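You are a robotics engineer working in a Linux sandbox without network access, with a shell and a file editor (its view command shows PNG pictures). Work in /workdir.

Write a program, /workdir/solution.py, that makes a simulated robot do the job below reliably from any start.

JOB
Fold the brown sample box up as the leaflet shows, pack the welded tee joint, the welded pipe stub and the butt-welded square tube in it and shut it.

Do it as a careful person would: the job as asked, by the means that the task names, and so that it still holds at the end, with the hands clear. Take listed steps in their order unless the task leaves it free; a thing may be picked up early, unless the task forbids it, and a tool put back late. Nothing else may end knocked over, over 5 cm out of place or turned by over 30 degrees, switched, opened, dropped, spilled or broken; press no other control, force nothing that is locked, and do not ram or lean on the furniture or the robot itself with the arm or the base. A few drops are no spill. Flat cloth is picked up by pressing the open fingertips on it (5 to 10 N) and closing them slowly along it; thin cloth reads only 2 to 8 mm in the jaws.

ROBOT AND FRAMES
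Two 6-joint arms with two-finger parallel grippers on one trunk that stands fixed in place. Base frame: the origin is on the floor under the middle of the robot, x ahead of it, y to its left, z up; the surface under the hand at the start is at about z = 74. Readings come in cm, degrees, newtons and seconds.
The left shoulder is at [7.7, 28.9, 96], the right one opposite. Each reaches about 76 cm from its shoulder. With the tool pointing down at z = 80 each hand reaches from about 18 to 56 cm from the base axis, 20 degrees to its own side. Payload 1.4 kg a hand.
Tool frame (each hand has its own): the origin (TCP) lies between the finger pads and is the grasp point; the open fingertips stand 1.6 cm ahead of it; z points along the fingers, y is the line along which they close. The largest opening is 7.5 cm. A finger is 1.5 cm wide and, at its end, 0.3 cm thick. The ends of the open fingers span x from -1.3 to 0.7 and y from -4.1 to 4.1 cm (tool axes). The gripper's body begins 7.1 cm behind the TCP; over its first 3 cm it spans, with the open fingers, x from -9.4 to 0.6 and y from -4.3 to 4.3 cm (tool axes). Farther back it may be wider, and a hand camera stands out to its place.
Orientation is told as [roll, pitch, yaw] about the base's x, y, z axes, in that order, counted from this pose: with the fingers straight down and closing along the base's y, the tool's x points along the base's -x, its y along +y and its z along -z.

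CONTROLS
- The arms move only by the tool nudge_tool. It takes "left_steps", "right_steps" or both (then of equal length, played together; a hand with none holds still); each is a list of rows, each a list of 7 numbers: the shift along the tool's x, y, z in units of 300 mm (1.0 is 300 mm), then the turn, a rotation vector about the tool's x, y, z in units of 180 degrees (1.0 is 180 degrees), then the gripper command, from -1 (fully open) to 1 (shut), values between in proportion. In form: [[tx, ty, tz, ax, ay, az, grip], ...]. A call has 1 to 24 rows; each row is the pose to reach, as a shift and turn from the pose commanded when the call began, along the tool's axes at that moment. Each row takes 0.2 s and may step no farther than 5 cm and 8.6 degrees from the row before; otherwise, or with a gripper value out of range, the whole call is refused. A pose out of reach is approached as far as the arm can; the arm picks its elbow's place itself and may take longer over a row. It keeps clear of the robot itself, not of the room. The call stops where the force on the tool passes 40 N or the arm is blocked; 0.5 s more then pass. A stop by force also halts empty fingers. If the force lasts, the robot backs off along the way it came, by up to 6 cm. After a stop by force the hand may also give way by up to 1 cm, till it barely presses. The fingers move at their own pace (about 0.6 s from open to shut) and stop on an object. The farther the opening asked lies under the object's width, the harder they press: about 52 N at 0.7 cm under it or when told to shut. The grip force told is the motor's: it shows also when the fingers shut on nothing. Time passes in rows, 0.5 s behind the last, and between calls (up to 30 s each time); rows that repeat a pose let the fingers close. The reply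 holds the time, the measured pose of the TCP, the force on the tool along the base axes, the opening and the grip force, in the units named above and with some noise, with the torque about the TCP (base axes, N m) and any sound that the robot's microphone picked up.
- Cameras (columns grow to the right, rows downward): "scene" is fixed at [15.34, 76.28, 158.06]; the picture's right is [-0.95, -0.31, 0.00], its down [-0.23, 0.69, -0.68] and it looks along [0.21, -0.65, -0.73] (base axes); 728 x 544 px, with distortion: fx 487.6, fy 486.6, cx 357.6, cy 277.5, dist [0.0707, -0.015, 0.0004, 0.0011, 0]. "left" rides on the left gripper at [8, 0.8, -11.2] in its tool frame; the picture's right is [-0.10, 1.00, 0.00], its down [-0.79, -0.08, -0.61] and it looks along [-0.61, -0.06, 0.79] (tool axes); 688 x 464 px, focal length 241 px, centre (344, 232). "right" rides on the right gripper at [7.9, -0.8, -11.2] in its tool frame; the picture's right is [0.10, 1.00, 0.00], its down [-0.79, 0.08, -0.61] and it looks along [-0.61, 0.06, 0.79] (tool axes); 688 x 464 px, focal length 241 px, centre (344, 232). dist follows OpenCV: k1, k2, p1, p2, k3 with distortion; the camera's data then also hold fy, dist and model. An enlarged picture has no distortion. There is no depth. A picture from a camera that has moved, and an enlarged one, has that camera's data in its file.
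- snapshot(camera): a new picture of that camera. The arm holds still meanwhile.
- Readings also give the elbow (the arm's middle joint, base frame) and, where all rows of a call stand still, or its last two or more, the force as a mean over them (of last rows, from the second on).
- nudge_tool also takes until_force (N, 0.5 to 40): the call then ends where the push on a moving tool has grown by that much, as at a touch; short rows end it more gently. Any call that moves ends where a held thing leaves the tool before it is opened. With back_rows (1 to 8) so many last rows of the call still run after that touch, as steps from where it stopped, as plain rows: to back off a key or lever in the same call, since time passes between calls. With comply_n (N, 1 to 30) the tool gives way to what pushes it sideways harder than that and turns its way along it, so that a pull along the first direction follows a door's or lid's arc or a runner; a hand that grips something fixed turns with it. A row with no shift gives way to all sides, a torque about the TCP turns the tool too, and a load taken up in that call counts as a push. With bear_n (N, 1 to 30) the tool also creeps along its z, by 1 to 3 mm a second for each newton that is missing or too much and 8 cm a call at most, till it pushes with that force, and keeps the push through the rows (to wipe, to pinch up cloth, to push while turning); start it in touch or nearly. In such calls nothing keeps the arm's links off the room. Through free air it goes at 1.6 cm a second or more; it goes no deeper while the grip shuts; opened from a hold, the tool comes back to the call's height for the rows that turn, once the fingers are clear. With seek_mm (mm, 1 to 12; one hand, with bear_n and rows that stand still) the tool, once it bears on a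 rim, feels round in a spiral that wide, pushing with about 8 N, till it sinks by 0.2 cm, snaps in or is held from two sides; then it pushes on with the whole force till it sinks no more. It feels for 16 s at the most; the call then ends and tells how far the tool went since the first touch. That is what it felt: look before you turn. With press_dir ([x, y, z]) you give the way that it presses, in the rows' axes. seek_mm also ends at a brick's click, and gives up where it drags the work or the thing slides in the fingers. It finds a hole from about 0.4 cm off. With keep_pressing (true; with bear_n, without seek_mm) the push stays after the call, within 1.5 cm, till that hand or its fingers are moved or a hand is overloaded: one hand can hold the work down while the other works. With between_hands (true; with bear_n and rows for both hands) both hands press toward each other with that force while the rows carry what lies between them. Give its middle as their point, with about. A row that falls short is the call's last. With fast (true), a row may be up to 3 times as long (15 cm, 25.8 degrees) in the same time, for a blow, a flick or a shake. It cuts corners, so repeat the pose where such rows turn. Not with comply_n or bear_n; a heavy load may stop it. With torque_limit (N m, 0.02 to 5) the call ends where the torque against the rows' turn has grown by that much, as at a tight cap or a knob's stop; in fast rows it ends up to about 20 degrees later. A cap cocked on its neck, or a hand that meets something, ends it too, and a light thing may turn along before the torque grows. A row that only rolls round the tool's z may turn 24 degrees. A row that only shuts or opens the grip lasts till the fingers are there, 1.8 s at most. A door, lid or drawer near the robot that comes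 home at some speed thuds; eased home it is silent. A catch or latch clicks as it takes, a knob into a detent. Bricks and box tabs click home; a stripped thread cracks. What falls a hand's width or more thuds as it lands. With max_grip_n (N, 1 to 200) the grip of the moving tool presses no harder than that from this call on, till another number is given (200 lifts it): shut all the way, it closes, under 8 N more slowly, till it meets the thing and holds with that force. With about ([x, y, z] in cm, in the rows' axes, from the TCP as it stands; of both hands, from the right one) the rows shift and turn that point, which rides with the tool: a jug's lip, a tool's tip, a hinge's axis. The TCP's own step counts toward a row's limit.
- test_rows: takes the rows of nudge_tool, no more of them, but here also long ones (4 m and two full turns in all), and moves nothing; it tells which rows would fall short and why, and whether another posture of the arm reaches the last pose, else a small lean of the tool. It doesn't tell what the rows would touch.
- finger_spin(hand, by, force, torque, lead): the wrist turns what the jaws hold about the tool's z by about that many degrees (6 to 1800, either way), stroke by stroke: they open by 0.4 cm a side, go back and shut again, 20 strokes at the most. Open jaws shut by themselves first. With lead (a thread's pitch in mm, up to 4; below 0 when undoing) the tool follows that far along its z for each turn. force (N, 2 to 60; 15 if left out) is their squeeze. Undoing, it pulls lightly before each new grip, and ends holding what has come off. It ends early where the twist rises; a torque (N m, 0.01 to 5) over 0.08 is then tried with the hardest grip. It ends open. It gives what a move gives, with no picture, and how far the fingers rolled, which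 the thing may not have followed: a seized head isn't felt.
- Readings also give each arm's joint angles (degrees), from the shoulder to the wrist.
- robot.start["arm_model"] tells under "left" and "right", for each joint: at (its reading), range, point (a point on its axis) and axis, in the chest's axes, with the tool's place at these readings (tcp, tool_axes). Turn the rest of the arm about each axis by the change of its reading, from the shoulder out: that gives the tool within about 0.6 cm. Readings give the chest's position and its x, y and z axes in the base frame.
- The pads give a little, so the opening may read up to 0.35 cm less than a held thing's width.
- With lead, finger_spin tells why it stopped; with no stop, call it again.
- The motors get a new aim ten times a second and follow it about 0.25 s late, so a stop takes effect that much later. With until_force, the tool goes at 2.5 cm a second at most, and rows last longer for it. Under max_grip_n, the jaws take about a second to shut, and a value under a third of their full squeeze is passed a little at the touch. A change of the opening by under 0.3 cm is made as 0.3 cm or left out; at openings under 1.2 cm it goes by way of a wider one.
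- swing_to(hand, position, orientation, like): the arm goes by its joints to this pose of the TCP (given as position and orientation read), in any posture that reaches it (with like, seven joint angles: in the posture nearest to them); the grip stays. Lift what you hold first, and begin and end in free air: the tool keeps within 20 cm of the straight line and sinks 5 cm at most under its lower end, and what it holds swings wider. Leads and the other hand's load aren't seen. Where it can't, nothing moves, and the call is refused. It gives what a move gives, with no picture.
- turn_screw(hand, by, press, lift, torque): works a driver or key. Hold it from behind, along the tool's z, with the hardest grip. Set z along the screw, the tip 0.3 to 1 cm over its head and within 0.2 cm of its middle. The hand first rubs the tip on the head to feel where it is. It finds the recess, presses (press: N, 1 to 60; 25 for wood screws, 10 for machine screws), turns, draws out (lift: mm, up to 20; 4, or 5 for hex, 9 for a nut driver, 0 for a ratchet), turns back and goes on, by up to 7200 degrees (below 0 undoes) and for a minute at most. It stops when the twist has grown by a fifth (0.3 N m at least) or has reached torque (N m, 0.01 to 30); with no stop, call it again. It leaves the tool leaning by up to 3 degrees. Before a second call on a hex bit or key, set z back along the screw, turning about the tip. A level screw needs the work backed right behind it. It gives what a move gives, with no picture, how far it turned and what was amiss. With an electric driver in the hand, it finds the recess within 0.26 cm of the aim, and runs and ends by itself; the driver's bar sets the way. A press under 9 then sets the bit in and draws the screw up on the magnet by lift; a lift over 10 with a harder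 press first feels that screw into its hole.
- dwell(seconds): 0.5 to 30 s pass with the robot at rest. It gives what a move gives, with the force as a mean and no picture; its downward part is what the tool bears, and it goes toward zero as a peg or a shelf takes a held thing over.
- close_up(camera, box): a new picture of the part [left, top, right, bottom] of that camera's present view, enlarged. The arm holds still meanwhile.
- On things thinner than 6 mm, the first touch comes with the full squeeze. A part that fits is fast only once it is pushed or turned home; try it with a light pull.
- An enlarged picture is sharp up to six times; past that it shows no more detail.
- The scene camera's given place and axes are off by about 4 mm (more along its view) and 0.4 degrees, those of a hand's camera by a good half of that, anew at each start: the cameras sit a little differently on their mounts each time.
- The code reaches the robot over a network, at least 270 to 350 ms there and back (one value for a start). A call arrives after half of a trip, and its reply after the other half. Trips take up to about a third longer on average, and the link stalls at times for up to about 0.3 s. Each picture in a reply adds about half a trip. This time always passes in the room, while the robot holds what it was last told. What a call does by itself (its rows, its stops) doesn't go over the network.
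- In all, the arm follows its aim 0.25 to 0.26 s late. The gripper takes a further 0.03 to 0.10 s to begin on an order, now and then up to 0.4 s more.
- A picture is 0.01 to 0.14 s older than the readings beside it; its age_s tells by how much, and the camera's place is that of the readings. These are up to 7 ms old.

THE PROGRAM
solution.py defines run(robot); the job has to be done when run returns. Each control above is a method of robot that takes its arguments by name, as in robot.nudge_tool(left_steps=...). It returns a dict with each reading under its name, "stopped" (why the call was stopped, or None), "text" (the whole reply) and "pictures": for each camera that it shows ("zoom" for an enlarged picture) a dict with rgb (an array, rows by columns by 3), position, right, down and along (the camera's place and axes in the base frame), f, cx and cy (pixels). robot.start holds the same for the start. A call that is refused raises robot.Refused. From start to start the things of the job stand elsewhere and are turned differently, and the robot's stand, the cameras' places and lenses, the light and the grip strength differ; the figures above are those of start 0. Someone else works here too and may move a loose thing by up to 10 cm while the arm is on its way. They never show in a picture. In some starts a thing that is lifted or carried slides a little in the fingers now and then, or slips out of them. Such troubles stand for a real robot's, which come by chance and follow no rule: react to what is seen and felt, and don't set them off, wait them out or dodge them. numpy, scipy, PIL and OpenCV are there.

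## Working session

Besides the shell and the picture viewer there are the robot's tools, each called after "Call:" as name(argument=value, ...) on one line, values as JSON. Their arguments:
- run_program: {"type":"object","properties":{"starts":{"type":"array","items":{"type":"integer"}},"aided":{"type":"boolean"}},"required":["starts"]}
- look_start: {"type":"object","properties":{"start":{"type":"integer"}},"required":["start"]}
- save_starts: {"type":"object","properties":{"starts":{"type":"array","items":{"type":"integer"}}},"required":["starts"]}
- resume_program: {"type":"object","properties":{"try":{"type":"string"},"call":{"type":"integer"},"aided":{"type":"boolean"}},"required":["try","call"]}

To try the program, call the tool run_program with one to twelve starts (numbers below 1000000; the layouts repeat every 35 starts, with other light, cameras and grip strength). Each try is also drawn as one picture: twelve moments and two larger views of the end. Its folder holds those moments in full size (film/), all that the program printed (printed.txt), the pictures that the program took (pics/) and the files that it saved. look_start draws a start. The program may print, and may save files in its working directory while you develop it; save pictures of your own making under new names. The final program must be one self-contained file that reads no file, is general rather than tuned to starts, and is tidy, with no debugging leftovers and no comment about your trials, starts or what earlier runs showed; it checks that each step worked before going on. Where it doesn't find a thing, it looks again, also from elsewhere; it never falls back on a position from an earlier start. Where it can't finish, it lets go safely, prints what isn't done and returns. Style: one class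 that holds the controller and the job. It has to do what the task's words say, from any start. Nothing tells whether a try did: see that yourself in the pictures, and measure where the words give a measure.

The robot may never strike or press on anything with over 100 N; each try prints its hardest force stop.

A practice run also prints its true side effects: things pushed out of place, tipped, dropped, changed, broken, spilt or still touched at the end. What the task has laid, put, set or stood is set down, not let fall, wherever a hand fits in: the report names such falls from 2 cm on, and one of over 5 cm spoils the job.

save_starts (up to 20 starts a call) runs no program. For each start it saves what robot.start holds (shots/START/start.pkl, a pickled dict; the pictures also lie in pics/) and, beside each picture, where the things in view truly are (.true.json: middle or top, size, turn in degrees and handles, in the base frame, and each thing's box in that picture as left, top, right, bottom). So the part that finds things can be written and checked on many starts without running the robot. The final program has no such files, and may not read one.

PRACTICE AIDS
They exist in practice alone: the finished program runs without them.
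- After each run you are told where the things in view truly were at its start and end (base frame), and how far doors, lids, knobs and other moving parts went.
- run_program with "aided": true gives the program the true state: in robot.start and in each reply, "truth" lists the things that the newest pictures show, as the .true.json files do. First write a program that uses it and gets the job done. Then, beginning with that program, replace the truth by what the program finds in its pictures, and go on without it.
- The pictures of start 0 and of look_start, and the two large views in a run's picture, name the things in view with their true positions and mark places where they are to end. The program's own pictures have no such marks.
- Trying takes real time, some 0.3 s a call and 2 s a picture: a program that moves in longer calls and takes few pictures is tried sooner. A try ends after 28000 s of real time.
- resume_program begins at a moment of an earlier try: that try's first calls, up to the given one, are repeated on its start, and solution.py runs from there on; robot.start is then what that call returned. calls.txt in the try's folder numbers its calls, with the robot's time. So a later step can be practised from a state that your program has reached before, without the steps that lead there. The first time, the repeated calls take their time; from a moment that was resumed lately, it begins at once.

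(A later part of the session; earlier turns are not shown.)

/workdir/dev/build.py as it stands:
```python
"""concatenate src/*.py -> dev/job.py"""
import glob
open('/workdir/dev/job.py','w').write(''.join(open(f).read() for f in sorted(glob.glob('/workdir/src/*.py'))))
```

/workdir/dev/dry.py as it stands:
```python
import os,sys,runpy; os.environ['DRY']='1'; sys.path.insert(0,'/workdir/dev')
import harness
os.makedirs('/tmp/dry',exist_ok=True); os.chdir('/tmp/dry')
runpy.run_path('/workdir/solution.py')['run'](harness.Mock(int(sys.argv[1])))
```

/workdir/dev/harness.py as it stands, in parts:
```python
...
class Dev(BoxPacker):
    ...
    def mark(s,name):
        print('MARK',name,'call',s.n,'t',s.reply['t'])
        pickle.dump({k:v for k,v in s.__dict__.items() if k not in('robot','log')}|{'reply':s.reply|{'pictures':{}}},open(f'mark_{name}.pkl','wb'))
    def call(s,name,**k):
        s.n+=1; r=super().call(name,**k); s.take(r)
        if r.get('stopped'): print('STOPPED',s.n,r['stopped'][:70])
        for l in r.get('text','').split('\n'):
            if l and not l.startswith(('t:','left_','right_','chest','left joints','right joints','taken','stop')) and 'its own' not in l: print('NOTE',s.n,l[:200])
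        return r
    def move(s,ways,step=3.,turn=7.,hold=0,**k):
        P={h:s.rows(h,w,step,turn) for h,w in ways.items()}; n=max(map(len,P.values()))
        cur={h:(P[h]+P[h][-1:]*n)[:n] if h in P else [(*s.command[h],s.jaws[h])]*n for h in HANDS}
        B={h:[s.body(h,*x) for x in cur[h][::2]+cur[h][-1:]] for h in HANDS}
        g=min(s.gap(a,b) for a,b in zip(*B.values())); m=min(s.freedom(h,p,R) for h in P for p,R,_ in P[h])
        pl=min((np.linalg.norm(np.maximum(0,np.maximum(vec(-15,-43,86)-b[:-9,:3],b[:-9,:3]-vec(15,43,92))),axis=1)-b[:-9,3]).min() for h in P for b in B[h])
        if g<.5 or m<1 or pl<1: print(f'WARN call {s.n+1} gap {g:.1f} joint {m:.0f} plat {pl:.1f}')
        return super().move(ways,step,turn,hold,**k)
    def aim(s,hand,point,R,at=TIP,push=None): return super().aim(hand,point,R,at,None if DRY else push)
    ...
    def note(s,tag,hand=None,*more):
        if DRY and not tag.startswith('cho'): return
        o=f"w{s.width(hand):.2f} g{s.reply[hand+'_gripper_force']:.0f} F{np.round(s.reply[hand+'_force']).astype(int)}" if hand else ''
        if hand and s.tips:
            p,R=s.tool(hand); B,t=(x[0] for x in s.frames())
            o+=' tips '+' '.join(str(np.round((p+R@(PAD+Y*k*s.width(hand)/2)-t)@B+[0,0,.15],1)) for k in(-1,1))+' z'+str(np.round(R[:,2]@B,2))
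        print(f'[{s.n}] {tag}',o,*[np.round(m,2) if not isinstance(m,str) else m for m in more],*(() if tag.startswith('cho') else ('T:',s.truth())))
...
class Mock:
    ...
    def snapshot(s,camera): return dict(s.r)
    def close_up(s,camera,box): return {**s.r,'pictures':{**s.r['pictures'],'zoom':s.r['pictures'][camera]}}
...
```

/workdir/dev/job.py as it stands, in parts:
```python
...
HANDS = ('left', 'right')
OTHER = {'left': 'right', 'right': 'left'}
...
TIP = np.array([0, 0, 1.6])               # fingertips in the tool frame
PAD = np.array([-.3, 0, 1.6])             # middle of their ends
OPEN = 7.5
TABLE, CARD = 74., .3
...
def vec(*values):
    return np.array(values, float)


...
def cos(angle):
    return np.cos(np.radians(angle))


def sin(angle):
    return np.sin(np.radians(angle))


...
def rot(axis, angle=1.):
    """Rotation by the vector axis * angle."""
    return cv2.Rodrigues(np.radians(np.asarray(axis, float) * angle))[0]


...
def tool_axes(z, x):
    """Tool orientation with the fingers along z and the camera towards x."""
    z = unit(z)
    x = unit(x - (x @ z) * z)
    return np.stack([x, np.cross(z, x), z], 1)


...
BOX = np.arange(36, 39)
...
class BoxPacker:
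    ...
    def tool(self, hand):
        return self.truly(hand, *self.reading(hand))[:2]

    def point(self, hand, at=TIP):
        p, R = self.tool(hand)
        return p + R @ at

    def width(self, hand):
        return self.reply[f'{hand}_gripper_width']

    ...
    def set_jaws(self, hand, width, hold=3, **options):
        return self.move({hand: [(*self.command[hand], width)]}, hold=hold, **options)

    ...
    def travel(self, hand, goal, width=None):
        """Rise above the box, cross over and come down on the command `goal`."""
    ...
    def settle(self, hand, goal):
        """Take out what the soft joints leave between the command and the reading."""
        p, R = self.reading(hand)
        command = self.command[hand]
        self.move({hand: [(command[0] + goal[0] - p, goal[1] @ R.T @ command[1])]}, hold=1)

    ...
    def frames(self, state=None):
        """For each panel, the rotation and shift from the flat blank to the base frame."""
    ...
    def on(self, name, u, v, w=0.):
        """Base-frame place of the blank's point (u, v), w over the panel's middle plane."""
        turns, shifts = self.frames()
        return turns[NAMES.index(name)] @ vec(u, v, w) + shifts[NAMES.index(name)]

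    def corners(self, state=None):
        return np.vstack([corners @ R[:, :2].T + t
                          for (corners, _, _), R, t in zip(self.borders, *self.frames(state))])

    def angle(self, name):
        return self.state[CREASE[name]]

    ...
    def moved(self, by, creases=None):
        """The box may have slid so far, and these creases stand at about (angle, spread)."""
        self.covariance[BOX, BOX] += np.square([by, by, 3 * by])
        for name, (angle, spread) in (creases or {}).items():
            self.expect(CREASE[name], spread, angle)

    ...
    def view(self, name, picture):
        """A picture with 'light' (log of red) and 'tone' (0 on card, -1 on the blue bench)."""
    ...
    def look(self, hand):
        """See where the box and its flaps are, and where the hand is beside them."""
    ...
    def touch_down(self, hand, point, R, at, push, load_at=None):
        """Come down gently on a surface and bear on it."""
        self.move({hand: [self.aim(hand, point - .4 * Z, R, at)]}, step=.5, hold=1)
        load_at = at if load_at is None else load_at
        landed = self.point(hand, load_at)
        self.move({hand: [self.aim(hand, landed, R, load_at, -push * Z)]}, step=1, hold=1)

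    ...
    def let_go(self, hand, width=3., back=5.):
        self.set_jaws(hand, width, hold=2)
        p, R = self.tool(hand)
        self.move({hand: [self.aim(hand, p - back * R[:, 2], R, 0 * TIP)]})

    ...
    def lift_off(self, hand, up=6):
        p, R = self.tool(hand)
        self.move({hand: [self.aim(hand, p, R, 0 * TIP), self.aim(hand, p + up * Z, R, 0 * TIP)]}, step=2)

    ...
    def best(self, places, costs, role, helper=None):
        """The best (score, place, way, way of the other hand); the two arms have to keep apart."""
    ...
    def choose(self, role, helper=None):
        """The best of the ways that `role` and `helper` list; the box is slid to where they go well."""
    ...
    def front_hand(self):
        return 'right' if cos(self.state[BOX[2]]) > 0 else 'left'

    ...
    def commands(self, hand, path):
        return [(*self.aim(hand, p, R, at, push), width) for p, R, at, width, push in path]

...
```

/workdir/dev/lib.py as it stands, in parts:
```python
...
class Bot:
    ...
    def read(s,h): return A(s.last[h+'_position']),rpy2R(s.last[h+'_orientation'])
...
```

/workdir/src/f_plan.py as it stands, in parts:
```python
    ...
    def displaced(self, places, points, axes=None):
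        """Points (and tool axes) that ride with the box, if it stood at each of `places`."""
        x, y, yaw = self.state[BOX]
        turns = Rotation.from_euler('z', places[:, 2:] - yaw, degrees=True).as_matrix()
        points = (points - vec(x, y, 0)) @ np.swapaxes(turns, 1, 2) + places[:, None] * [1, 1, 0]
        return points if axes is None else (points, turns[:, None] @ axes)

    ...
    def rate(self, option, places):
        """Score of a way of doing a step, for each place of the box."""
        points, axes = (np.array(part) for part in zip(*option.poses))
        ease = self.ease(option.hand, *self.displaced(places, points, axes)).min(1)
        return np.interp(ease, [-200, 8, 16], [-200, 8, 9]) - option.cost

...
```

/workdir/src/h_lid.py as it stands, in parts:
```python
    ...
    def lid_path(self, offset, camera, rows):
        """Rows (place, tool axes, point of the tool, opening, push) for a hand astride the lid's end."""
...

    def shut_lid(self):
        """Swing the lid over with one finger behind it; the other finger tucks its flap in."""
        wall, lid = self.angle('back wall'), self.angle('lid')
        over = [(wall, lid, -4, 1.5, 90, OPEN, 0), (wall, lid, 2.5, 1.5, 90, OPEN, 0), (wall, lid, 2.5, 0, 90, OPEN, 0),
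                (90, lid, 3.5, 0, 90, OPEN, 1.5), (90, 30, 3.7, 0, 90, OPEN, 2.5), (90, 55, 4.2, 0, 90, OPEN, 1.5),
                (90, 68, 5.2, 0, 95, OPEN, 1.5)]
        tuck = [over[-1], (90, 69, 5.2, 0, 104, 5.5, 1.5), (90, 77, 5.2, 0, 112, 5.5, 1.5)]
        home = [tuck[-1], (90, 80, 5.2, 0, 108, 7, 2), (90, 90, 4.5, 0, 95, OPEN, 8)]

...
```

View /tmp/a.png

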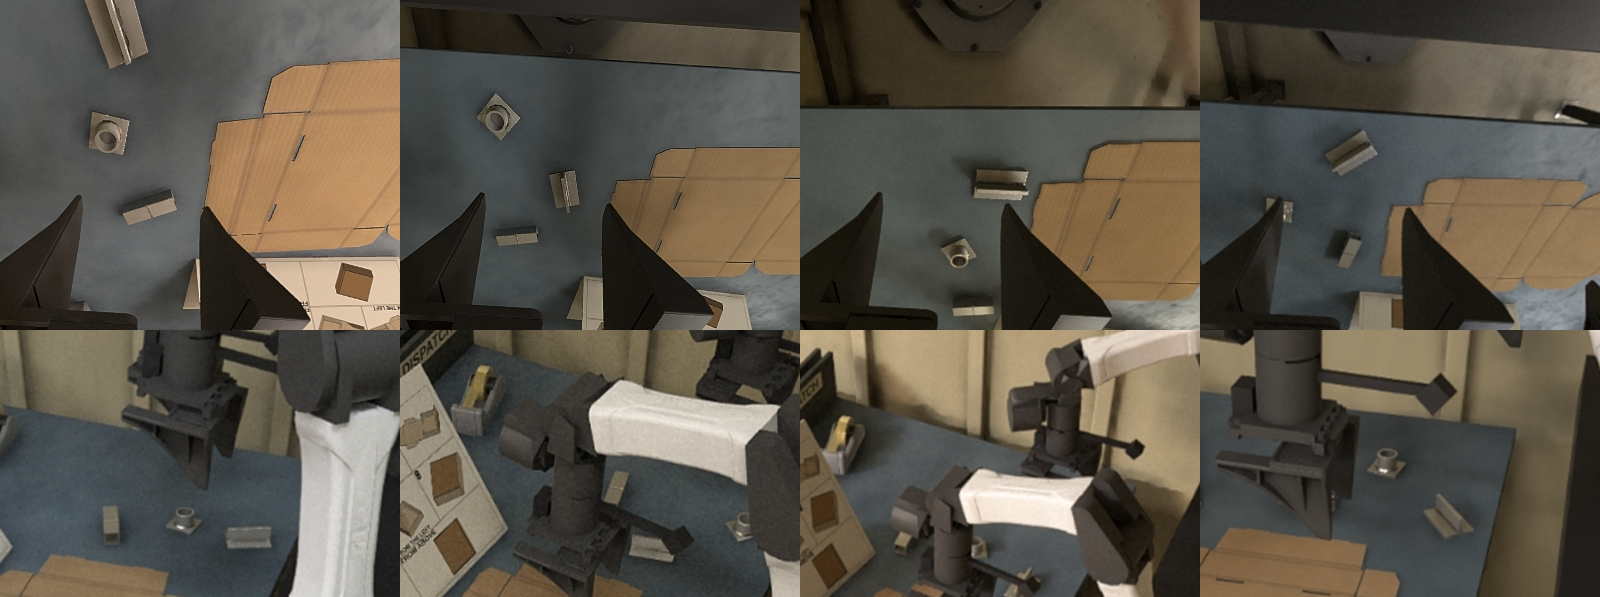

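```bash
cd /workdir && python3 - <<'E'
import sys; sys.path.insert(0,'dev')
from harness import *
I=[]
for n in range(35):
    m=Mock(n); T={t['name']:t for t in m.start['truth']}
    print(n,*[f"{k.split()[-1]} {T[k]['centre'][:2]} {T[k]['yaw']:.0f} {T[k]['size'] if n<3 else ''}" for k in T if 'weld' in k], [k for k in T if 'weld' not in k and 'box' not in k] or '', 'box',T['brown sample box']['centre'][:2])
    if n in (27,3,8,14,20,31):
        b=Dev(m); col=[]
        for c,sl in (('right',np.s_[:330,200:500]),('scene',np.s_[80:280,280:580])):
            v=b.view(c,m.start['pictures'][c]); col.append(np.clip((v['tone'][sl]+1.3)/1.3*255,0,255).astype(np.uint8))
        I.append(np.vstack(col))
cv2.imwrite('/tmp/a.png',np.hstack(I))
E
```

```text
0 joint [67.2, -31.7] 175 [7.0, 4.4, 2.7] stub [40.8, -13.9] -170 [4.6, 4.6, 2.7] tube [31.2, -9.7] -178 [8.0, 2.5, 2.5]  box [45.0, 12.1]
1 joint [49.1, -22.4] 132 [7.0, 4.4, 2.7] stub [28.5, -28.1] -40 [4.6, 4.6, 2.7] tube [53.1, -33.5] 65 [8.0, 2.5, 2.5]  box [34.3, -0.2]
2 joint [30.6, -8.6] -131 [7.0, 4.4, 2.7] stub [50.5, -7.1] -112 [4.6, 4.6, 2.7] tube [52.9, -17.0] 20 [8.0, 2.5, 2.5]  box [37.4, 23.5]
3 joint [39.1, -3.7] 15  stub [27.7, -14.8] -42  tube [49.7, -12.2] 101   box [45.4, 25.4]
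4 joint [52.7, -20.7] -139  stub [39.6, -27.1] 174  tube [56.2, -36.1] -174   box [39.6, 5.4]
5 joint [44.5, -28.7] -102  stub [36.4, -13.2] 15  tube [58.3, -18.6] -45   box [48.1, 9.2]
6 joint [50.6, -26.8] 55  stub [53.2, -17.4] 161  tube [59.9, -14.4] -98   box [48.2, 16.5]
7 joint [40.1, -5.0] 147  stub [46.6, -19.1] 73  tube [55.8, 0.1] -148   box [41.3, 24.6]
8 joint [39.8, -1.1] -92  stub [52.6, -6.5] -59  tube [66.0, -3.2] -84   box [49.2, 24.8]
9 joint [23.0, -17.2] 88  stub [39.8, -23.7] 111  tube [56.2, -15.7] 33   box [35.6, 9.2]
10 joint [34.3, 1.6] 12  stub [50.4, -2.6] 61  tube [58.5, -12.6] 23   box [51.1, 27.8]
11 joint [23.7, -9.2] 70  stub [37.1, -10.4] -17  tube [55.5, -5.4] 164   box [30.2, 24.7]
12 joint [42.1, -14.3] 132  stub [45.4, -24.5] -77  tube [60.8, -10.2] 28   box [40.8, 12.8]
13 joint [38.1, -26.2] 75  stub [50.8, -27.3] -44  tube [65.4, -27.0] 91   box [52.3, 3.7]
14 joint [31.2, -8.2] 126  stub [42.7, -20.9] 171  tube [51.3, -7.1] 165   box [49.4, 20.5]
15 joint [39.1, -28.0] 118  stub [62.6, -14.6] 179  tube [51.8, -19.0] -27   box [40.2, 6.5]
16 joint [39.9, -20.3] 166  stub [53.9, -31.5] 44  tube [65.5, -16.7] 52   box [48.1, 8.1]
17 joint [23.5, -1.2] -41  stub [43.9, -21.0] -164  tube [42.2, -5.5] -73   box [38.9, 22.6]
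18 joint [42.3, -7.0] 79  stub [51.9, -9.2] 162  tube [68.2, -15.1] 142   box [53.2, 20.3]
19 joint [45.1, -23.8] 89  stub [31.9, -15.8] 160  tube [27.2, -26.2] -94   box [41.9, 10.0]
20 joint [40.0, -11.8] 22  stub [49.3, -4.5] 110  tube [39.3, -0.1] 4   box [47.0, 24.4]
21 joint [47.3, -21.0] -120  stub [55.4, -4.5] 96  tube [61.2, -15.5] 90   box [48.4, 22.2]
22 joint [35.9, -21.1] -105  stub [41.6, -9.5] -83  tube [52.4, -11.7] -49   box [48.7, 20.4]
23 joint [36.6, -6.1] 64  stub [52.8, -9.5] 87  tube [58.8, -23.0] 98   box [52.2, 18.6]
24 joint [26.4, -4.6] -80  stub [44.4, -5.4] 114  tube [48.2, -15.1] 86   box [39.5, 25.9]
25 joint [57.5, -19.2] -103  stub [35.9, -9.4] 73  tube [48.1, -8.3] -148   box [32.6, 17.4]
26 joint [26.3, -4.1] 26  stub [44.6, -12.2] -165  tube [64.7, -12.4] 131   box [35.0, 22.6]
27 joint [27.0, -19.1] 24  stub [38.2, -19.8] 172  tube [48.7, -13.4] 116   box [42.6, 14.8]
28 joint [41.4, -16.7] 133  stub [54.7, -4.0] -143  tube [65.3, -7.9] -168   box [46.1, 21.1]
29 joint [33.0, -28.8] -169  stub [36.0, -20.3] 166  tube [28.7, -19.2] -78   box [41.8, 4.2]
30 joint [65.5, -6.8] 141  stub [42.2, -10.1] -165  tube [51.6, -18.6] 100   box [48.3, 17.2]
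31 joint [54.1, -23.9] -20  stub [42.3, -12.7] 5  tube [56.1, -13.7] 108   box [47.9, 16.3]
32 joint [50.0, -26.0] 45  stub [31.3, -13.0] 53  tube [62.9, -25.3] 83   box [47.2, 19.4]
33 joint [47.8, -15.5] -82  stub [65.5, -8.9] -48  tube [62.5, -23.0] 25   box [42.9, 15.8]
34 joint [43.9, -27.7] 82  stub [28.6, -17.5] -83  tube [49.9, -19.0] 168   box [37.8, 10.7]
```

View /tmp/a.png

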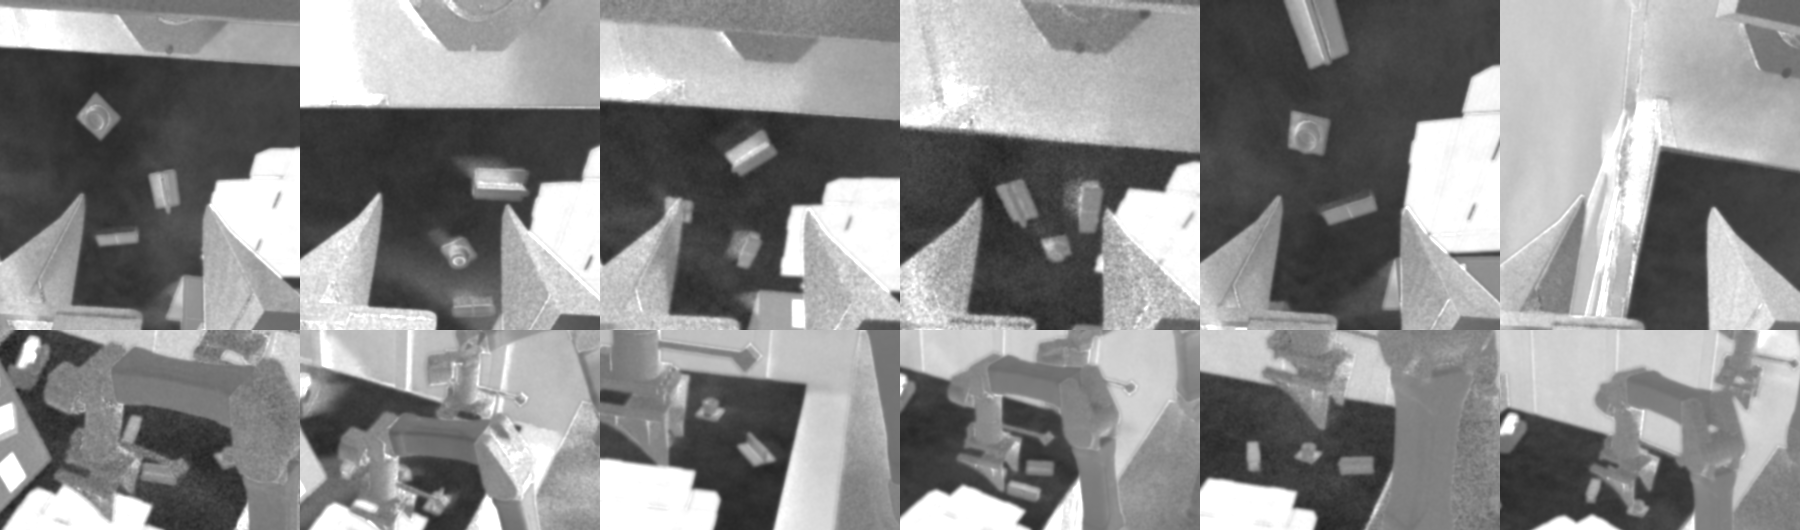

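```bash
cd /workdir
cat > src/i_pack.py <<'E'
    # ------------------------------------------------------------------ the samples

    def ways_to_take(self, part, leans=((0, 0),)):
        """Grips across a sample; the tool may lean along it and across it."""
        turns = range(0, 360, 30) if part.kind == 'pipe stub' else (0, 180)
        for hand, turn, (along, across) in product(HANDS, turns, leans):
            heading = rot(Z, part.yaw + turn) @ X
            R = rot(heading, across) @ tool_axes(-Z * cos(along) - heading * sin(along), heading)
            p = vec(*part.centre, TABLE + 1.1)
            yield SimpleNamespace(hand=hand, turn=turn, lean=(along, across), R=R, poses=[(p, R), (p + 8 * Z, R)],
                                  cost=np.hypot(along, across) / 10, tag=(turn, along, across))

    def ways_to_put(self, hand, u):
        """Tool poses that lay a sample lengthwise in the lane at u."""
        base = self.frames()[0][0]
        for camera in (-1, 1):
            R, p = tool_axes(-Z, camera * base @ Y), self.on('base', u, -2, 1.25)
            yield SimpleNamespace(hand=hand, R=R, poses=[(p, R), (p + 8 * Z, R)], cost=0, tag=(u, camera))

    def pack(self, part, u):
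        put = self.choose(lambda: self.ways_to_put('right', u))
        take = self.best(self.state[BOX][None], [0], lambda: (w for w in self.ways_to_take(part) if w.hand == 'right'))[2]
        hand, (p, R) = take.hand, take.poses[0]
        self.travel(hand, self.aim(hand, p + 7 * Z, R, PAD), OPEN)
        self.snapshot(hand)
        near = self.aim(hand, p + 2.5 * Z, R, PAD)
        self.move({hand: [near]}, hold=1)
        self.settle(hand, near)
        self.move({hand: [self.aim(hand, p, R, PAD)]}, step=1, hold=1)
        self.set_jaws(hand, 0, max_grip_n=200); self.note('taken', hand, self.point(hand, PAD) - p)
        p, R = put.poses[0]
        self.travel(hand, self.aim(hand, p + 7.5 * Z, R, PAD))
        self.look(hand)
        p = self.on('base', u, -2, 1.25)
        near = self.aim(hand, p + 1.5 * Z, R, PAD)
        self.move({hand: [near]}, step=1.5, hold=1)
        self.settle(hand, near)
        self.touch_down(hand, p, R, PAD, 3); self.note('put', hand, self.point(hand, PAD) - p)
        self.let_go(hand, self.width(hand) + 1.5, 8)
        self.parts.remove(part)

E
cat > solution.py <<'E'
import sys; sys.path.insert(0,'/workdir/dev')
from harness import *
def run(robot):
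    b=Dev(robot,('079_start27','back')); b.show=('BW','L')
    b.parts=[SimpleNamespace(centre=vec(*c),yaw=y,kind=k,radius=4) for c,y,k in(((27,-19.1),24,'tee joint'),((38.2,-19.8),172,'pipe stub'),((48.7,-13.4),116,'square tube'))]
    for p in b.parts: p.centre=p.centre+b.gauge[:2]
    for p,u in zip(b.parts[:],(-6,0,6)): b.pack(p,u)
    b.look('right')
    b.mark('packed')
E
sed -i 's/        self.parts.remove(part)/        self.parts = [other for other in self.parts if other is not part]/' src/i_pack.py
cat dev/build.py; python3 dev/dry.py 27
```

```text
"""concatenate src/*.py -> dev/job.py"""
import glob
open('/workdir/dev/job.py','w').write(''.join(open(f).read() for f in sorted(glob.glob('/workdir/src/*.py'))))
[410] choose  4.23 [30. 10. -7.]
[421] choose  8.86 [30. 10. -7.]
[421] chose  right (-6, -1) None 8.86
[438] choose  7.85 [30. 10. -7.]
[438] chose  right (0, -1) None 7.85
WARN call 446 gap 18.9 joint 0 plat 10.4
[455] choose  4.82 [ 30.   4. -21.]
WARN call 456 gap 18.5 joint 0 plat 11.8
[467] choose  8.92 [ 30.   4. -21.]
[467] chose  right (6, -1) None 8.92
MARK packed call 486 t 954.3
```

```bash
cd /workdir && python3 - <<'E'
s=open('src/i_pack.py').read()
s=s.replace("""        for camera in (-1, 1):
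            R, p = tool_axes(-Z, camera * base @ Y), self.on('base', u, -2, 1.25)
            yield SimpleNamespace(hand=hand, R=R, poses=[(p, R), (p + 8 * Z, R)], cost=0, tag=(u, camera))
""","""        for camera, along in ((-1, 0), (1, 0), (-1, 12), (-1, 24)):
            heading = camera * base @ Y
            R, p = tool_axes(-Z * cos(along) - heading * sin(along), heading), self.on('base', u, -2, 1.25)
            yield SimpleNamespace(hand=hand, R=R, lean=(along, 0), poses=[(p, R), (p + 8 * Z, R)], cost=along / 12, tag=(u, camera, along))
""").replace("self.ways_to_take(part) if","self.ways_to_take(part, [put.lean]) if")
open('src/i_pack.py','w').write(s)
E
python3 dev/dry.py 27
```

```text
[410] choose  6.87 [ 33.45  18.55 -26.24]
[410] chose  right (-6, -1, 24) None 6.87
WARN call 412 gap 43.7 joint 8 plat -2.4
WARN call 414 gap 45.4 joint 23 plat -2.4
WARN call 415 gap 45.5 joint 23 plat -2.4
WARN call 416 gap 45.2 joint 22 plat -2.0
WARN call 417 gap 45.2 joint 22 plat -0.3
WARN call 418 gap 13.3 joint 5 plat -2.4
[426] choose  7.0 [ 33.45  18.55 -26.24]
[426] chose  right (0, -1, 24) None 7.0
[441] choose  7.0 [ 33.45  18.55 -26.24]
[441] chose  right (6, -1, 24) None 7.0
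WARN call 449 gap 24.2 joint -0 plat 14.5
MARK packed call 460 t 954.3
```

```bash
cd /workdir && python3 - <<'E'
s=open('src/i_pack.py').read()
a=s.index("    def ways_to_put"); b=s.index("        hand, (p, R) = take.hand")
s=s[:a]+'''    def ways_to_pack(self, part, u):
        """Ways to take a sample and lay it lengthwise in the lane at u."""
        base, here = self.frames()[0][0], self.state[BOX][None]
        for hand, (camera, along) in product(HANDS, ((-1, 0), (1, 0), (-1, 12), (-1, 24))):
            score, _, take, _ = self.best(here, [0], lambda: self.ways_to_take(part, [hand], [(along, 0)]))
            heading = camera * base @ Y
            R, p = tool_axes(-Z * cos(along) - heading * sin(along), heading), self.on('base', u, -2, 1.25)
            yield SimpleNamespace(hand=hand, take=take, R=R, poses=[(p, R), (p + 8 * Z, R)], cost=9 - score, tag=(u, camera, along))

    def pack(self, part, u):
        put = self.choose(lambda: self.ways_to_pack(part, u))
        take = put.take
'''+s[b:]
s=s.replace("def ways_to_take(self, part, leans=((0, 0),)):","def ways_to_take(self, part, hands, leans):").replace("product(HANDS, turns, leans)","product(hands, turns, leans)")
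open('src/i_pack.py','w').write(s)
E
python3 dev/dry.py 27
```

```text
[410] choose  -0.72 [30. 10. -7.]
[421] choose  3.91 [30. 10. -7.]
[421] chose  right (-6, -1, 0) None 3.91
[438] choose  7.85 [30. 10. -7.]
[438] chose  right (0, -1, 0) None 7.85
WARN call 446 gap 18.9 joint 0 plat 10.4
[455] choose  7.57 [30. 10. -7.]
[455] chose  right (6, -1, 12) None 7.57
WARN call 456 gap 18.5 joint -0 plat 11.8
WARN call 463 gap 24.8 joint 0 plat 16.1
MARK packed call 474 t 954.3
```

Call:
resume_program(try="079_start27", call=410, aided=true)

```text
start 27: the program ran to its end; ended at 1090 s after 63 calls; force stops 0; side effects: none; picture: runs/081_start27/film.png
truly, at the start (base frame, cm): brown sample box middle [42.6, 14.8, 74.1], turned 8.0 degrees; welded tee joint middle [27.0, -19.1, 75.3], turned 24.0 degrees; brown sample box inside top [42.5, 15.0, 74.3], turned 8.0 degrees; welded pipe stub middle [38.2, -19.8, 75.3], turned 172.0 degrees; butt-welded square tube middle [48.7, -13.4, 75.2], turned 116.0 degrees; brown sample box inner wall middle [44.8, -2.3, 74.1], turned to -0.0 degrees (shut 90.0, open 0.0); brown sample box left front ear middle [31.4, 2.0, 74.1], turned to -0.0 degrees (shut 90.0, open 0.0); brown sample box wall top middle [44.4, 0.7, 74.1], turned to -0.0 degrees (shut 90.0, open 0.0); brown sample box left side middle [29.9, 13.2, 74.1], turned to 0.0 degrees (shut 90.0, open 0.0); brown sample box front wall middle [44.1, 3.6, 74.1], turned to -0.0 degrees (shut 90.0, open 0.0); brown sample box left back ear middle [28.4, 24.3, 74.1], turned to 0.0 degrees (shut 90.0, open 0.0); brown sample box back wall middle [41.1, 26.1, 74.1], turned to -0.0 degrees (shut 90.0, open 0.0); brown sample box right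 front ear middle [56.7, 5.4, 74.1], turned to -0.0 degrees (shut 90.0, open 0.0); brown sample box left lid wing middle [27.9, 35.6, 74.1], turned to 0.0 degrees (shut 90.0, open 0.0); brown sample box right side middle [55.3, 16.5, 74.1], turned to 0.0 degrees (shut 90.0, open 0.0); brown sample box lid middle [39.6, 36.8, 74.1], turned to 0.0 degrees (shut 90.0, open 0.0)
truly, at the end (base frame, cm): brown sample box middle [31.4, 9.8, 74.1], turned -7.0 degrees; welded tee joint middle [25.4, 7.8, 75.6], turned 83.0 degrees; brown sample box inside top [31.4, 9.9, 74.3], turned -7.0 degrees; welded pipe stub middle [31.2, 7.0, 75.6], turned -97.0 degrees; butt-welded square tube middle [37.3, 6.9, 75.5], turned -97.0 degrees; brown sample box wall top middle [30.4, 1.5, 79.5], turned to 87.5 degrees (shut 90.0, open 0.0); brown sample box right front ear middle [37.6, 0.6, 76.8], turned to 89.6 degrees (shut 90.0, open 0.0); brown sample box right side middle [41.5, 8.6, 76.8], turned to 89.0 degrees (shut 90.0, open 0.0); brown sample box inner wall middle [30.4, 1.9, 76.9], turned to 91.7 degrees (shut 90.0, open 0.0); brown sample box front wall middle [30.3, 1.2, 76.8], turned to 89.5 degrees (shut 90.0, open 0.0); brown sample box right back ear middle [39.6, 17.2, 76.8], turned to 89.2 degrees (shut 90.0, open 0.0); brown sample box left side middle [21.2, 11.0, 76.8], turned to 89.1 degrees (shut 90.0, open 0.0); brown sample box back wall middle [32.6, 20.6, 75.6], turned to 33.6 degrees (shut 90.0, open 0.0); brown sample box left back ear middle [25.1, 18.7, 76.8], turned to 94.2 degrees (shut 90.0, open 0.0); brown sample box right lid wing middle [43.5, 27.7, 83.3], turned to 83.0 degrees (shut 90.0, open 0.0); brown sample box lid flap middle [34.5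, 36.0, 87.9], turned to 69.7 degrees (shut 90.0, open 0.0)
truly, parts that move: brown sample box inner wall turns from 90 (shut) to 0 (open) degrees: -0 at the start, -0 to 91.7 on the way, 91.7 at the end; brown sample box left front ear turns from 90 (shut) to 0 (open) degrees: -0 at the start, -0 to -0 on the way, -0 at the end; brown sample box wall top turns from 90 (shut) to 0 (open) degrees: -0 at the start, -0 to 87.5 on the way, 87.5 at the end; brown sample box left side turns from 90 (shut) to 0 (open) degrees: 0 at the start, 0 to 89.1 on the way, 89.1 at the end; brown sample box front wall turns from 90 (shut) to 0 (open) degrees: -0 at the start, -0 to 89.5 on the way, 89.5 at the end; brown sample box left back ear turns from 90 (shut) to 0 (open) degrees: 0 at the start, 0 to 94.2 on the way, 94.2 at the end; brown sample box back wall turns from 90 (shut) to 0 (open) degrees: -0 at the start, -0 to 34.2 on the way, 33.6 at the end; brown sample box right front ear turns from 90 (shut) to 0 (open) degrees: -0 at the start, -0 to 89.6 on the way, 89.6 at the end
[410] choose  -0.72 [30. 10. -7.]
[416] pinched w0.21 g52 F[0 0 1] T: BW=34 L=-2 |34.2,18.2,-26 tilt 1 z74.3
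[421] choose  3.77 [30.62 10.17 -6.86]
[421] chose  right (-6, -1, 0) None 3.77
WARN call 427 gap 44.3 joint 49 plat 0.8
WARN call 428 gap 44.2 joint 48 plat 0.9
[429] taken w0.42 g52 F[1 0 1] [-0.08 -0.02  0.12] T: BW=34 L=-2 |31.4,9.8,-7
[436] put w0.42 g52 F[ 0 -2  4] [-0.03  0.1   0.51] T: BW=34 L=-2 |31.4,9.8,-7
[438] choose  7.8 [30.64 10.14 -6.85]
[438] chose  right (0, -1, 12) None 7.8
[445] taken w2.89 g52 F[0 1 0] [-0.07 -0.06  0.15] T: BW=34 L=-2 |31.4,9.8,-7
[452] put w2.89 g52 F[ 0 -1  3] [-0.03  0.07  0.45] T: BW=34 L=-2 |31.4,9.8,-7
[454] choose  7.56 [30.64 10.14 -6.85]
[454] chose  right (6, -1, 12) None 7.56
WARN call 455 gap 23.9 joint 0 plat 10.8
[461] taken w2.41 g52 F[-1  0  1] [0.1  0.07 0.19] T: BW=34 L=-2 |31.4,9.8,-7
WARN call 462 gap 25.1 joint 0 plat 16.7
[469] put w2.39 g52 F[-6 -6  4] [ 0.11 -0.02  0.48] T: BW=34 L=-2 |31.4,9.8,-7
MARK packed call 473 t 1088.5
```

```bash
cd /workdir && python3 - <<'E'
s=open('src/h_lid.py').read()
a=s.index("    def shut_lid")
s=s[:a]+'''    def ways_to_stop(self):
        """Ways for the front hand to stand on the bench before the box, so that it cannot slide."""
        base = self.frames()[0][0]
        for u, aside in product((-2, 0, 2), (0,)):
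            R = tool_axes(base @ vec(0, sin(33), -cos(33)), -base @ Y)
            p = self.on('base', u, -10.7, -CARD / 2)
            yield SimpleNamespace(hand=self.front_hand(), u=u, R=R, poses=[(p, R), (p + 8 * Z, R)], cost=abs(u) / 4, tag=u)

    def shut_lid(self):
        """Swing the lid over with one finger behind it; the other finger tucks its flap in."""
        wall, lid = self.angle('back wall'), self.angle('lid')
        over = [(wall, lid, -4, 1.5, 90, OPEN, 0), (wall, lid, 2.5, 1.5, 90, OPEN, 0), (wall, lid, 2.5, 0, 90, OPEN, 0),
                (90, max(lid, 0), 3.5, 0, 90, OPEN, 1.5), (90, max(lid, 30), 4, 0, 90, OPEN, 3)]
        tuck = [over[-1], (90, 55, 4, 0, 100, OPEN, 1.5), (90, 64, 4, 0, 112, OPEN, 1.5), (90, 66, 4, 0, 114, 4.3, 2.5),
                (90, 82, 4, 0, 122, 4.3, 2.5)]
        home = [tuck[-1], (90, 82, 4, 0, 95, 4.8, 2.5), (90, 84, 4, 0, 85, OPEN, 3), (90, 90, 4, 0, 80, OPEN, 10)]

        def poses(place, rows):
            return [(p + R @ (PAD - at), R) for p, R, at, _, _ in self.lid_path(*place, rows)[::-3]]

        def ways():
            for place in product((-3, 0, 3), (-1, 1)):
                yield SimpleNamespace(hand=OTHER[self.front_hand()], place=place, cost=abs(place[0]) / 6, tag=place,
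                                      poses=poses(place, over + tuck + home), shared=poses(place, over))

        way, aid = self.choose(ways, self.ways_to_stop)
        hand = way.hand
        self.travel(aid.hand, self.aim(aid.hand, aid.poses[1][0], aid.R, PAD), OPEN)
        self.look(aid.hand)
        spot = self.on('base', aid.u, -10.7, -CARD / 2)
        self.move({aid.hand: [self.aim(aid.hand, spot + 1.5 * Z, aid.R, PAD)]}, step=1.5, hold=1)
        self.touch_down(aid.hand, spot, aid.R, PAD, 10); self.note('held', aid.hand)
        self.travel(hand, self.commands(hand, self.lid_path(*way.place, over))[0][:2], OPEN)
        self.look(hand); self.tips = True
        for rows, n in ((over, 5), (tuck, 6), (home, 4)):
            path = self.commands(hand, self.lid_path(*way.place, rows))
            for part in np.array_split(np.arange(len(path)), n):
                self.move({hand: [path[i] for i in part]}, step=1.5); self.note('shut', hand)
                if rows is not over: self.snapshot(aid.hand)
            if rows is over:
                self.lift_off(aid.hand, 1)
                p, R = self.tool(aid.hand)
                self.move({aid.hand: [self.aim(aid.hand, p - 12 * self.frames()[0][0] @ Y + 3 * Z, R, 0 * TIP)]})
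                self.moved(1, {'back wall': (88, 3), 'lid': (30, 10)})
                self.look(aid.hand); self.note('looked'); self.mark('over')
        self.lift_off(hand, 6); self.note('off')
        self.call('dwell', seconds=20); self.snapshot(aid.hand); self.close_up(self.corners()); self.note('end')

'''
open('src/h_lid.py','w').write(s)
s=open('src/f_plan.py').read()
s=s.replace('''        points, axes = (np.array(part) for part in zip(*option.poses))
        points, axes = self.displaced(place[None]''','''        points, axes = (np.array(part) for part in zip(*getattr(option, 'shared', option.poses)))
        points, axes = self.displaced(place[None]''')
open('src/f_plan.py','w').write(s)
E
cat > solution.py <<'E'
import sys; sys.path.insert(0,'/workdir/dev')
from harness import *
def run(robot):
    b=Dev(robot,('081_start27','packed')); b.show=('BW','L','LF','LLW','RLW')
    b.shut_lid()
    b.mark('shut')
E
python3 dev/dry.py 27
```

```text
[473] choose  4.85 [ 33.  16. -14.]
[485] choose  8.85 [ 33.  16. -14.]
[485] chose  left (0, -1) 0 8.85
MARK over call 505 t 1088.5
MARK shut call 529 t 1088.5
```

Call:
resume_program(try="081_start27", call=473, aided=true)

```text
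start 27: the program ran to its end; ended at 1208 s after 57 calls; force stops 0; side effects: none; picture: runs/082_start27/film.png
truly, at the start (base frame, cm): brown sample box middle [42.6, 14.8, 74.1], turned 8.0 degrees; welded tee joint middle [27.0, -19.1, 75.3], turned 24.0 degrees; brown sample box inside top [42.5, 15.0, 74.3], turned 8.0 degrees; welded pipe stub middle [38.2, -19.8, 75.3], turned 172.0 degrees; butt-welded square tube middle [48.7, -13.4, 75.2], turned 116.0 degrees; brown sample box inner wall middle [44.8, -2.3, 74.1], turned to -0.0 degrees (shut 90.0, open 0.0); brown sample box left front ear middle [31.4, 2.0, 74.1], turned to -0.0 degrees (shut 90.0, open 0.0); brown sample box wall top middle [44.4, 0.7, 74.1], turned to -0.0 degrees (shut 90.0, open 0.0); brown sample box left side middle [29.9, 13.2, 74.1], turned to 0.0 degrees (shut 90.0, open 0.0); brown sample box front wall middle [44.1, 3.6, 74.1], turned to -0.0 degrees (shut 90.0, open 0.0); brown sample box left back ear middle [28.4, 24.3, 74.1], turned to 0.0 degrees (shut 90.0, open 0.0); brown sample box back wall middle [41.1, 26.1, 74.1], turned to -0.0 degrees (shut 90.0, open 0.0); brown sample box right front ear middle [56.7, 5.4, 74.1], turned to -0.0 degrees (shut 90.0, open 0.0); brown sample box left lid wing middle [27.9, 35.6, 74.1], turned to 0.0 degrees (shut 90.0, open 0.0); brown sample box right side middle [55.3, 16.5, 74.1], turned to 0.0 degrees (shut 90.0, open 0.0); brown sample box lid middle [39.6, 36.8, 74.1], turned to 0.0 degrees (shut 90.0, open 0.0)
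truly, at the end (base frame, cm): brown sample box middle [33.3, 13.3, 74.1], turned -15.0 degrees; welded tee joint middle [27.1, 12.2, 75.6], turned 75.0 degrees; brown sample box inside top [33.4, 13.4, 74.3], turned -15.0 degrees; welded pipe stub middle [32.7, 10.5, 75.6], turned -106.0 degrees; butt-welded square tube middle [38.7, 9.3, 75.5], turned -105.0 degrees; brown sample box wall top middle [31.1, 5.2, 79.5], turned to 87.1 degrees (shut 90.0, open 0.0); brown sample box inner wall middle [31.2, 5.6, 76.9], turned to 92.1 degrees (shut 90.0, open 0.0); brown sample box lid middle [33.5, 13.7, 79.1], turned to 91.9 degrees (shut 90.0, open 0.0); brown sample box front wall middle [31.0, 4.9, 76.8], turned to 89.5 degrees (shut 90.0, open 0.0); brown sample box lid flap middle [31.3, 5.9, 76.6], turned to 88.4 degrees (shut 90.0, open 0.0); brown sample box right front ear middle [38.1, 3.3, 76.8], turned to 89.6 degrees (shut 90.0, open 0.0); brown sample box right lid wing middle [42.8, 10.9, 77.0], turned to 88.0 degrees (shut 90.0, open 0.0); brown sample box left lid wing middle [24.0, 16.0, 77.0], turned to 88.1 degrees (shut 90.0, open 0.0); brown sample box right side middle [43.1, 10.6, 76.8], turned to 89.5 degrees (shut 90.0, open 0.0); brown sample box left side middle [23.5, 16.0, 76.8], turned to 89.5 degrees (shut 90.0, open 0.0); brown sample box back wall middle [35.6, 21.6, 76.8], turned to 90.4 degrees (shut 90.0, open 0.0)
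truly, parts that move: brown sample box inner wall turns from 90 (shut) to 0 (open) degrees: -0 at the start, -0 to 92.1 on the way, 92.1 at the end; brown sample box left front ear turns from 90 (shut) to 0 (open) degrees: -0 at the start, -0 to -0 on the way, -0 at the end; brown sample box wall top turns from 90 (shut) to 0 (open) degrees: -0 at the start, -0 to 87.5 on the way, 87.1 at the end; brown sample box left side turns from 90 (shut) to 0 (open) degrees: 0 at the start, 0 to 89.5 on the way, 89.5 at the end; brown sample box front wall turns from 90 (shut) to 0 (open) degrees: -0 at the start, -0 to 89.5 on the way, 89.5 at the end; brown sample box left back ear turns from 90 (shut) to 0 (open) degrees: 0 at the start, 0 to 94.2 on the way, 94.2 at the end; brown sample box back wall turns from 90 (shut) to 0 (open) degrees: -0 at the start, -0 to 90.6 on the way, 90.4 at the end; brown sample box right front ear turns from 90 (shut) to 0 (open) degrees: -0 at the start, -0 to 89.6 on the way, 89.6 at the end
493] held w7.45 g0 F[ 2  0 10] T: BW=34 L=-2 LF=70 LLW=88 RLW=83 |33.9,15.0,-14
[497] shut w7.50 g0 F[1 1 0] tips [-0.1 18.5 10.6] [-0.1 26.  10.6] z[-0. -0. -1.] T: BW=37 LF=70 LLW=88 RLW=83 |33.9,15.0,-14
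[498] shut w7.50 g0 F[ 1  1 -1] tips [-0.2 11.6 16. ] [-0.1 19.1 16. ] z[-0. -0. -1.] T: BW=59 L=3 LF=70 LLW=88 RLW=83 |33.9,14.9,-14
[499] shut w7.50 g0 F[-1  1  0] tips [-0.2  2.8 18.2] [-0.2 10.3 18.1] z[-0.01 -0.02 -1.  ] T: BW=80 L=6 LF=70 LLW=88 RLW=83 |33.9,14.9,-14
[500] shut w7.50 g0 F[-1  2  0] tips [-0.2 -2.1 18.1] [-0.2  5.4 17.9] z[ 0.   -0.02 -1.  ] T: BW=90 L=10 LF=70 LLW=88 RLW=83 |33.7,14.2,-14
[501] shut w7.50 g0 F[-4  4  1] tips [-0.2 -5.6 16.6] [-0.2  1.9 16.4] z[-0.   -0.03 -1.  ] T: BW=91 L=28 LF=70 LLW=88 RLW=83 |33.7,14.2,-14
[505] looked  T: BW=90 L=28 LF=70 LLW=88 RLW=83 |33.7,14.2,-14
MARK over call 505 t 1159.2
[506] shut w7.50 g0 F[4 0 0] tips [-0.2 -7.6 14.1] [-0.2 -0.1 14.6] z[ 0.    0.06 -1.  ] T: BW=91 L=42 LF=70 LLW=88 RLW=85 |33.7,13.7,-14
[508] shut w7.50 g0 F[1 0 1] tips [-0.1 -8.9 11.6] [-0.1 -1.5 12.8] z[-0.    0.16 -0.99] T: BW=91 L=53 LF=70 LLW=88 RLW=87 |33.7,13.7,-14
[510] shut w7.50 g0 F[-4  4  2] tips [-0.2 -9.4  8.3] [-0.2 -2.4 11. ] z[-0.    0.37 -0.93] T: BW=91 L=63 LF=70 LLW=88 RLW=87 |33.7,13.7,-14
[512] shut w4.41 g20 F[-1  2 10] tips [-0.7 -3.4 11.4] [-0.6  0.3 13.8] z[ 0.01  0.54 -0.84] T: BW=81 L=54 LF=119 LLW=88 RLW=86 |33.3,13.7,-16
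STOPPED 514 stopped in row 2 (left hand): the held thing left the tool; the comman
[515] shut w4.18 g2 F[-6  8  3] tips [-0.3 -7.   6.8] [-0.3 -3.3  8.7] z[-0.01  0.46 -0.89] T: BW=90 L=74 LF=128 LLW=88 RLW=88 |33.4,13.3,-15
[517] shut w4.20 g3 F[-6  6  2] tips [-0.3 -7.2  4.9] [-0.3 -3.6  7. ] z[-0.02  0.52 -0.85] T: BW=90 L=83 LF=127 LLW=88 RLW=88 |33.4,13.3,-15
[519] shut w4.62 g6 F[ 3 -4  3] tips [-0.2 -7.9  5.6] [-0.2 -3.5  7.1] z[ 0.    0.33 -0.94] T: BW=90 L=83 LF=117 LLW=88 RLW=88 |33.4,13.3,-15
[521] shut w4.86 g1 F[-3  2  2] tips [-0.1 -8.5  6.7] [-0.1 -3.7  7.2] z[-0.    0.09 -1.  ] T: BW=89 L=84 LF=95 LLW=88 RLW=88 |33.3,13.3,-15
[523] shut w7.49 g0 F[ 4 -2  1] tips [ -0.2 -11.3   6.9] [-0.2 -3.8  6.2] z[-0.01 -0.09 -1.  ] T: BW=90 L=88 LF=92 LLW=88 RLW=88 |33.3,13.3,-15
[525] shut w7.47 g0 F[ 4 -2 10] tips [ -0.1 -11.1   6.5] [-0.2 -3.7  5.3] z[-0.   -0.16 -0.99] T: BW=90 L=92 LF=88 LLW=88 RLW=88 |33.3,13.3,-15
[527] off  T: BW=90 L=92 LF=88 LLW=88 RLW=88 |33.3,13.3,-15
[530] end  T: BW=90 L=92 LF=88 LLW=88 RLW=88 |33.3,13.3,-15
MARK shut call 530 t 1207.0
```

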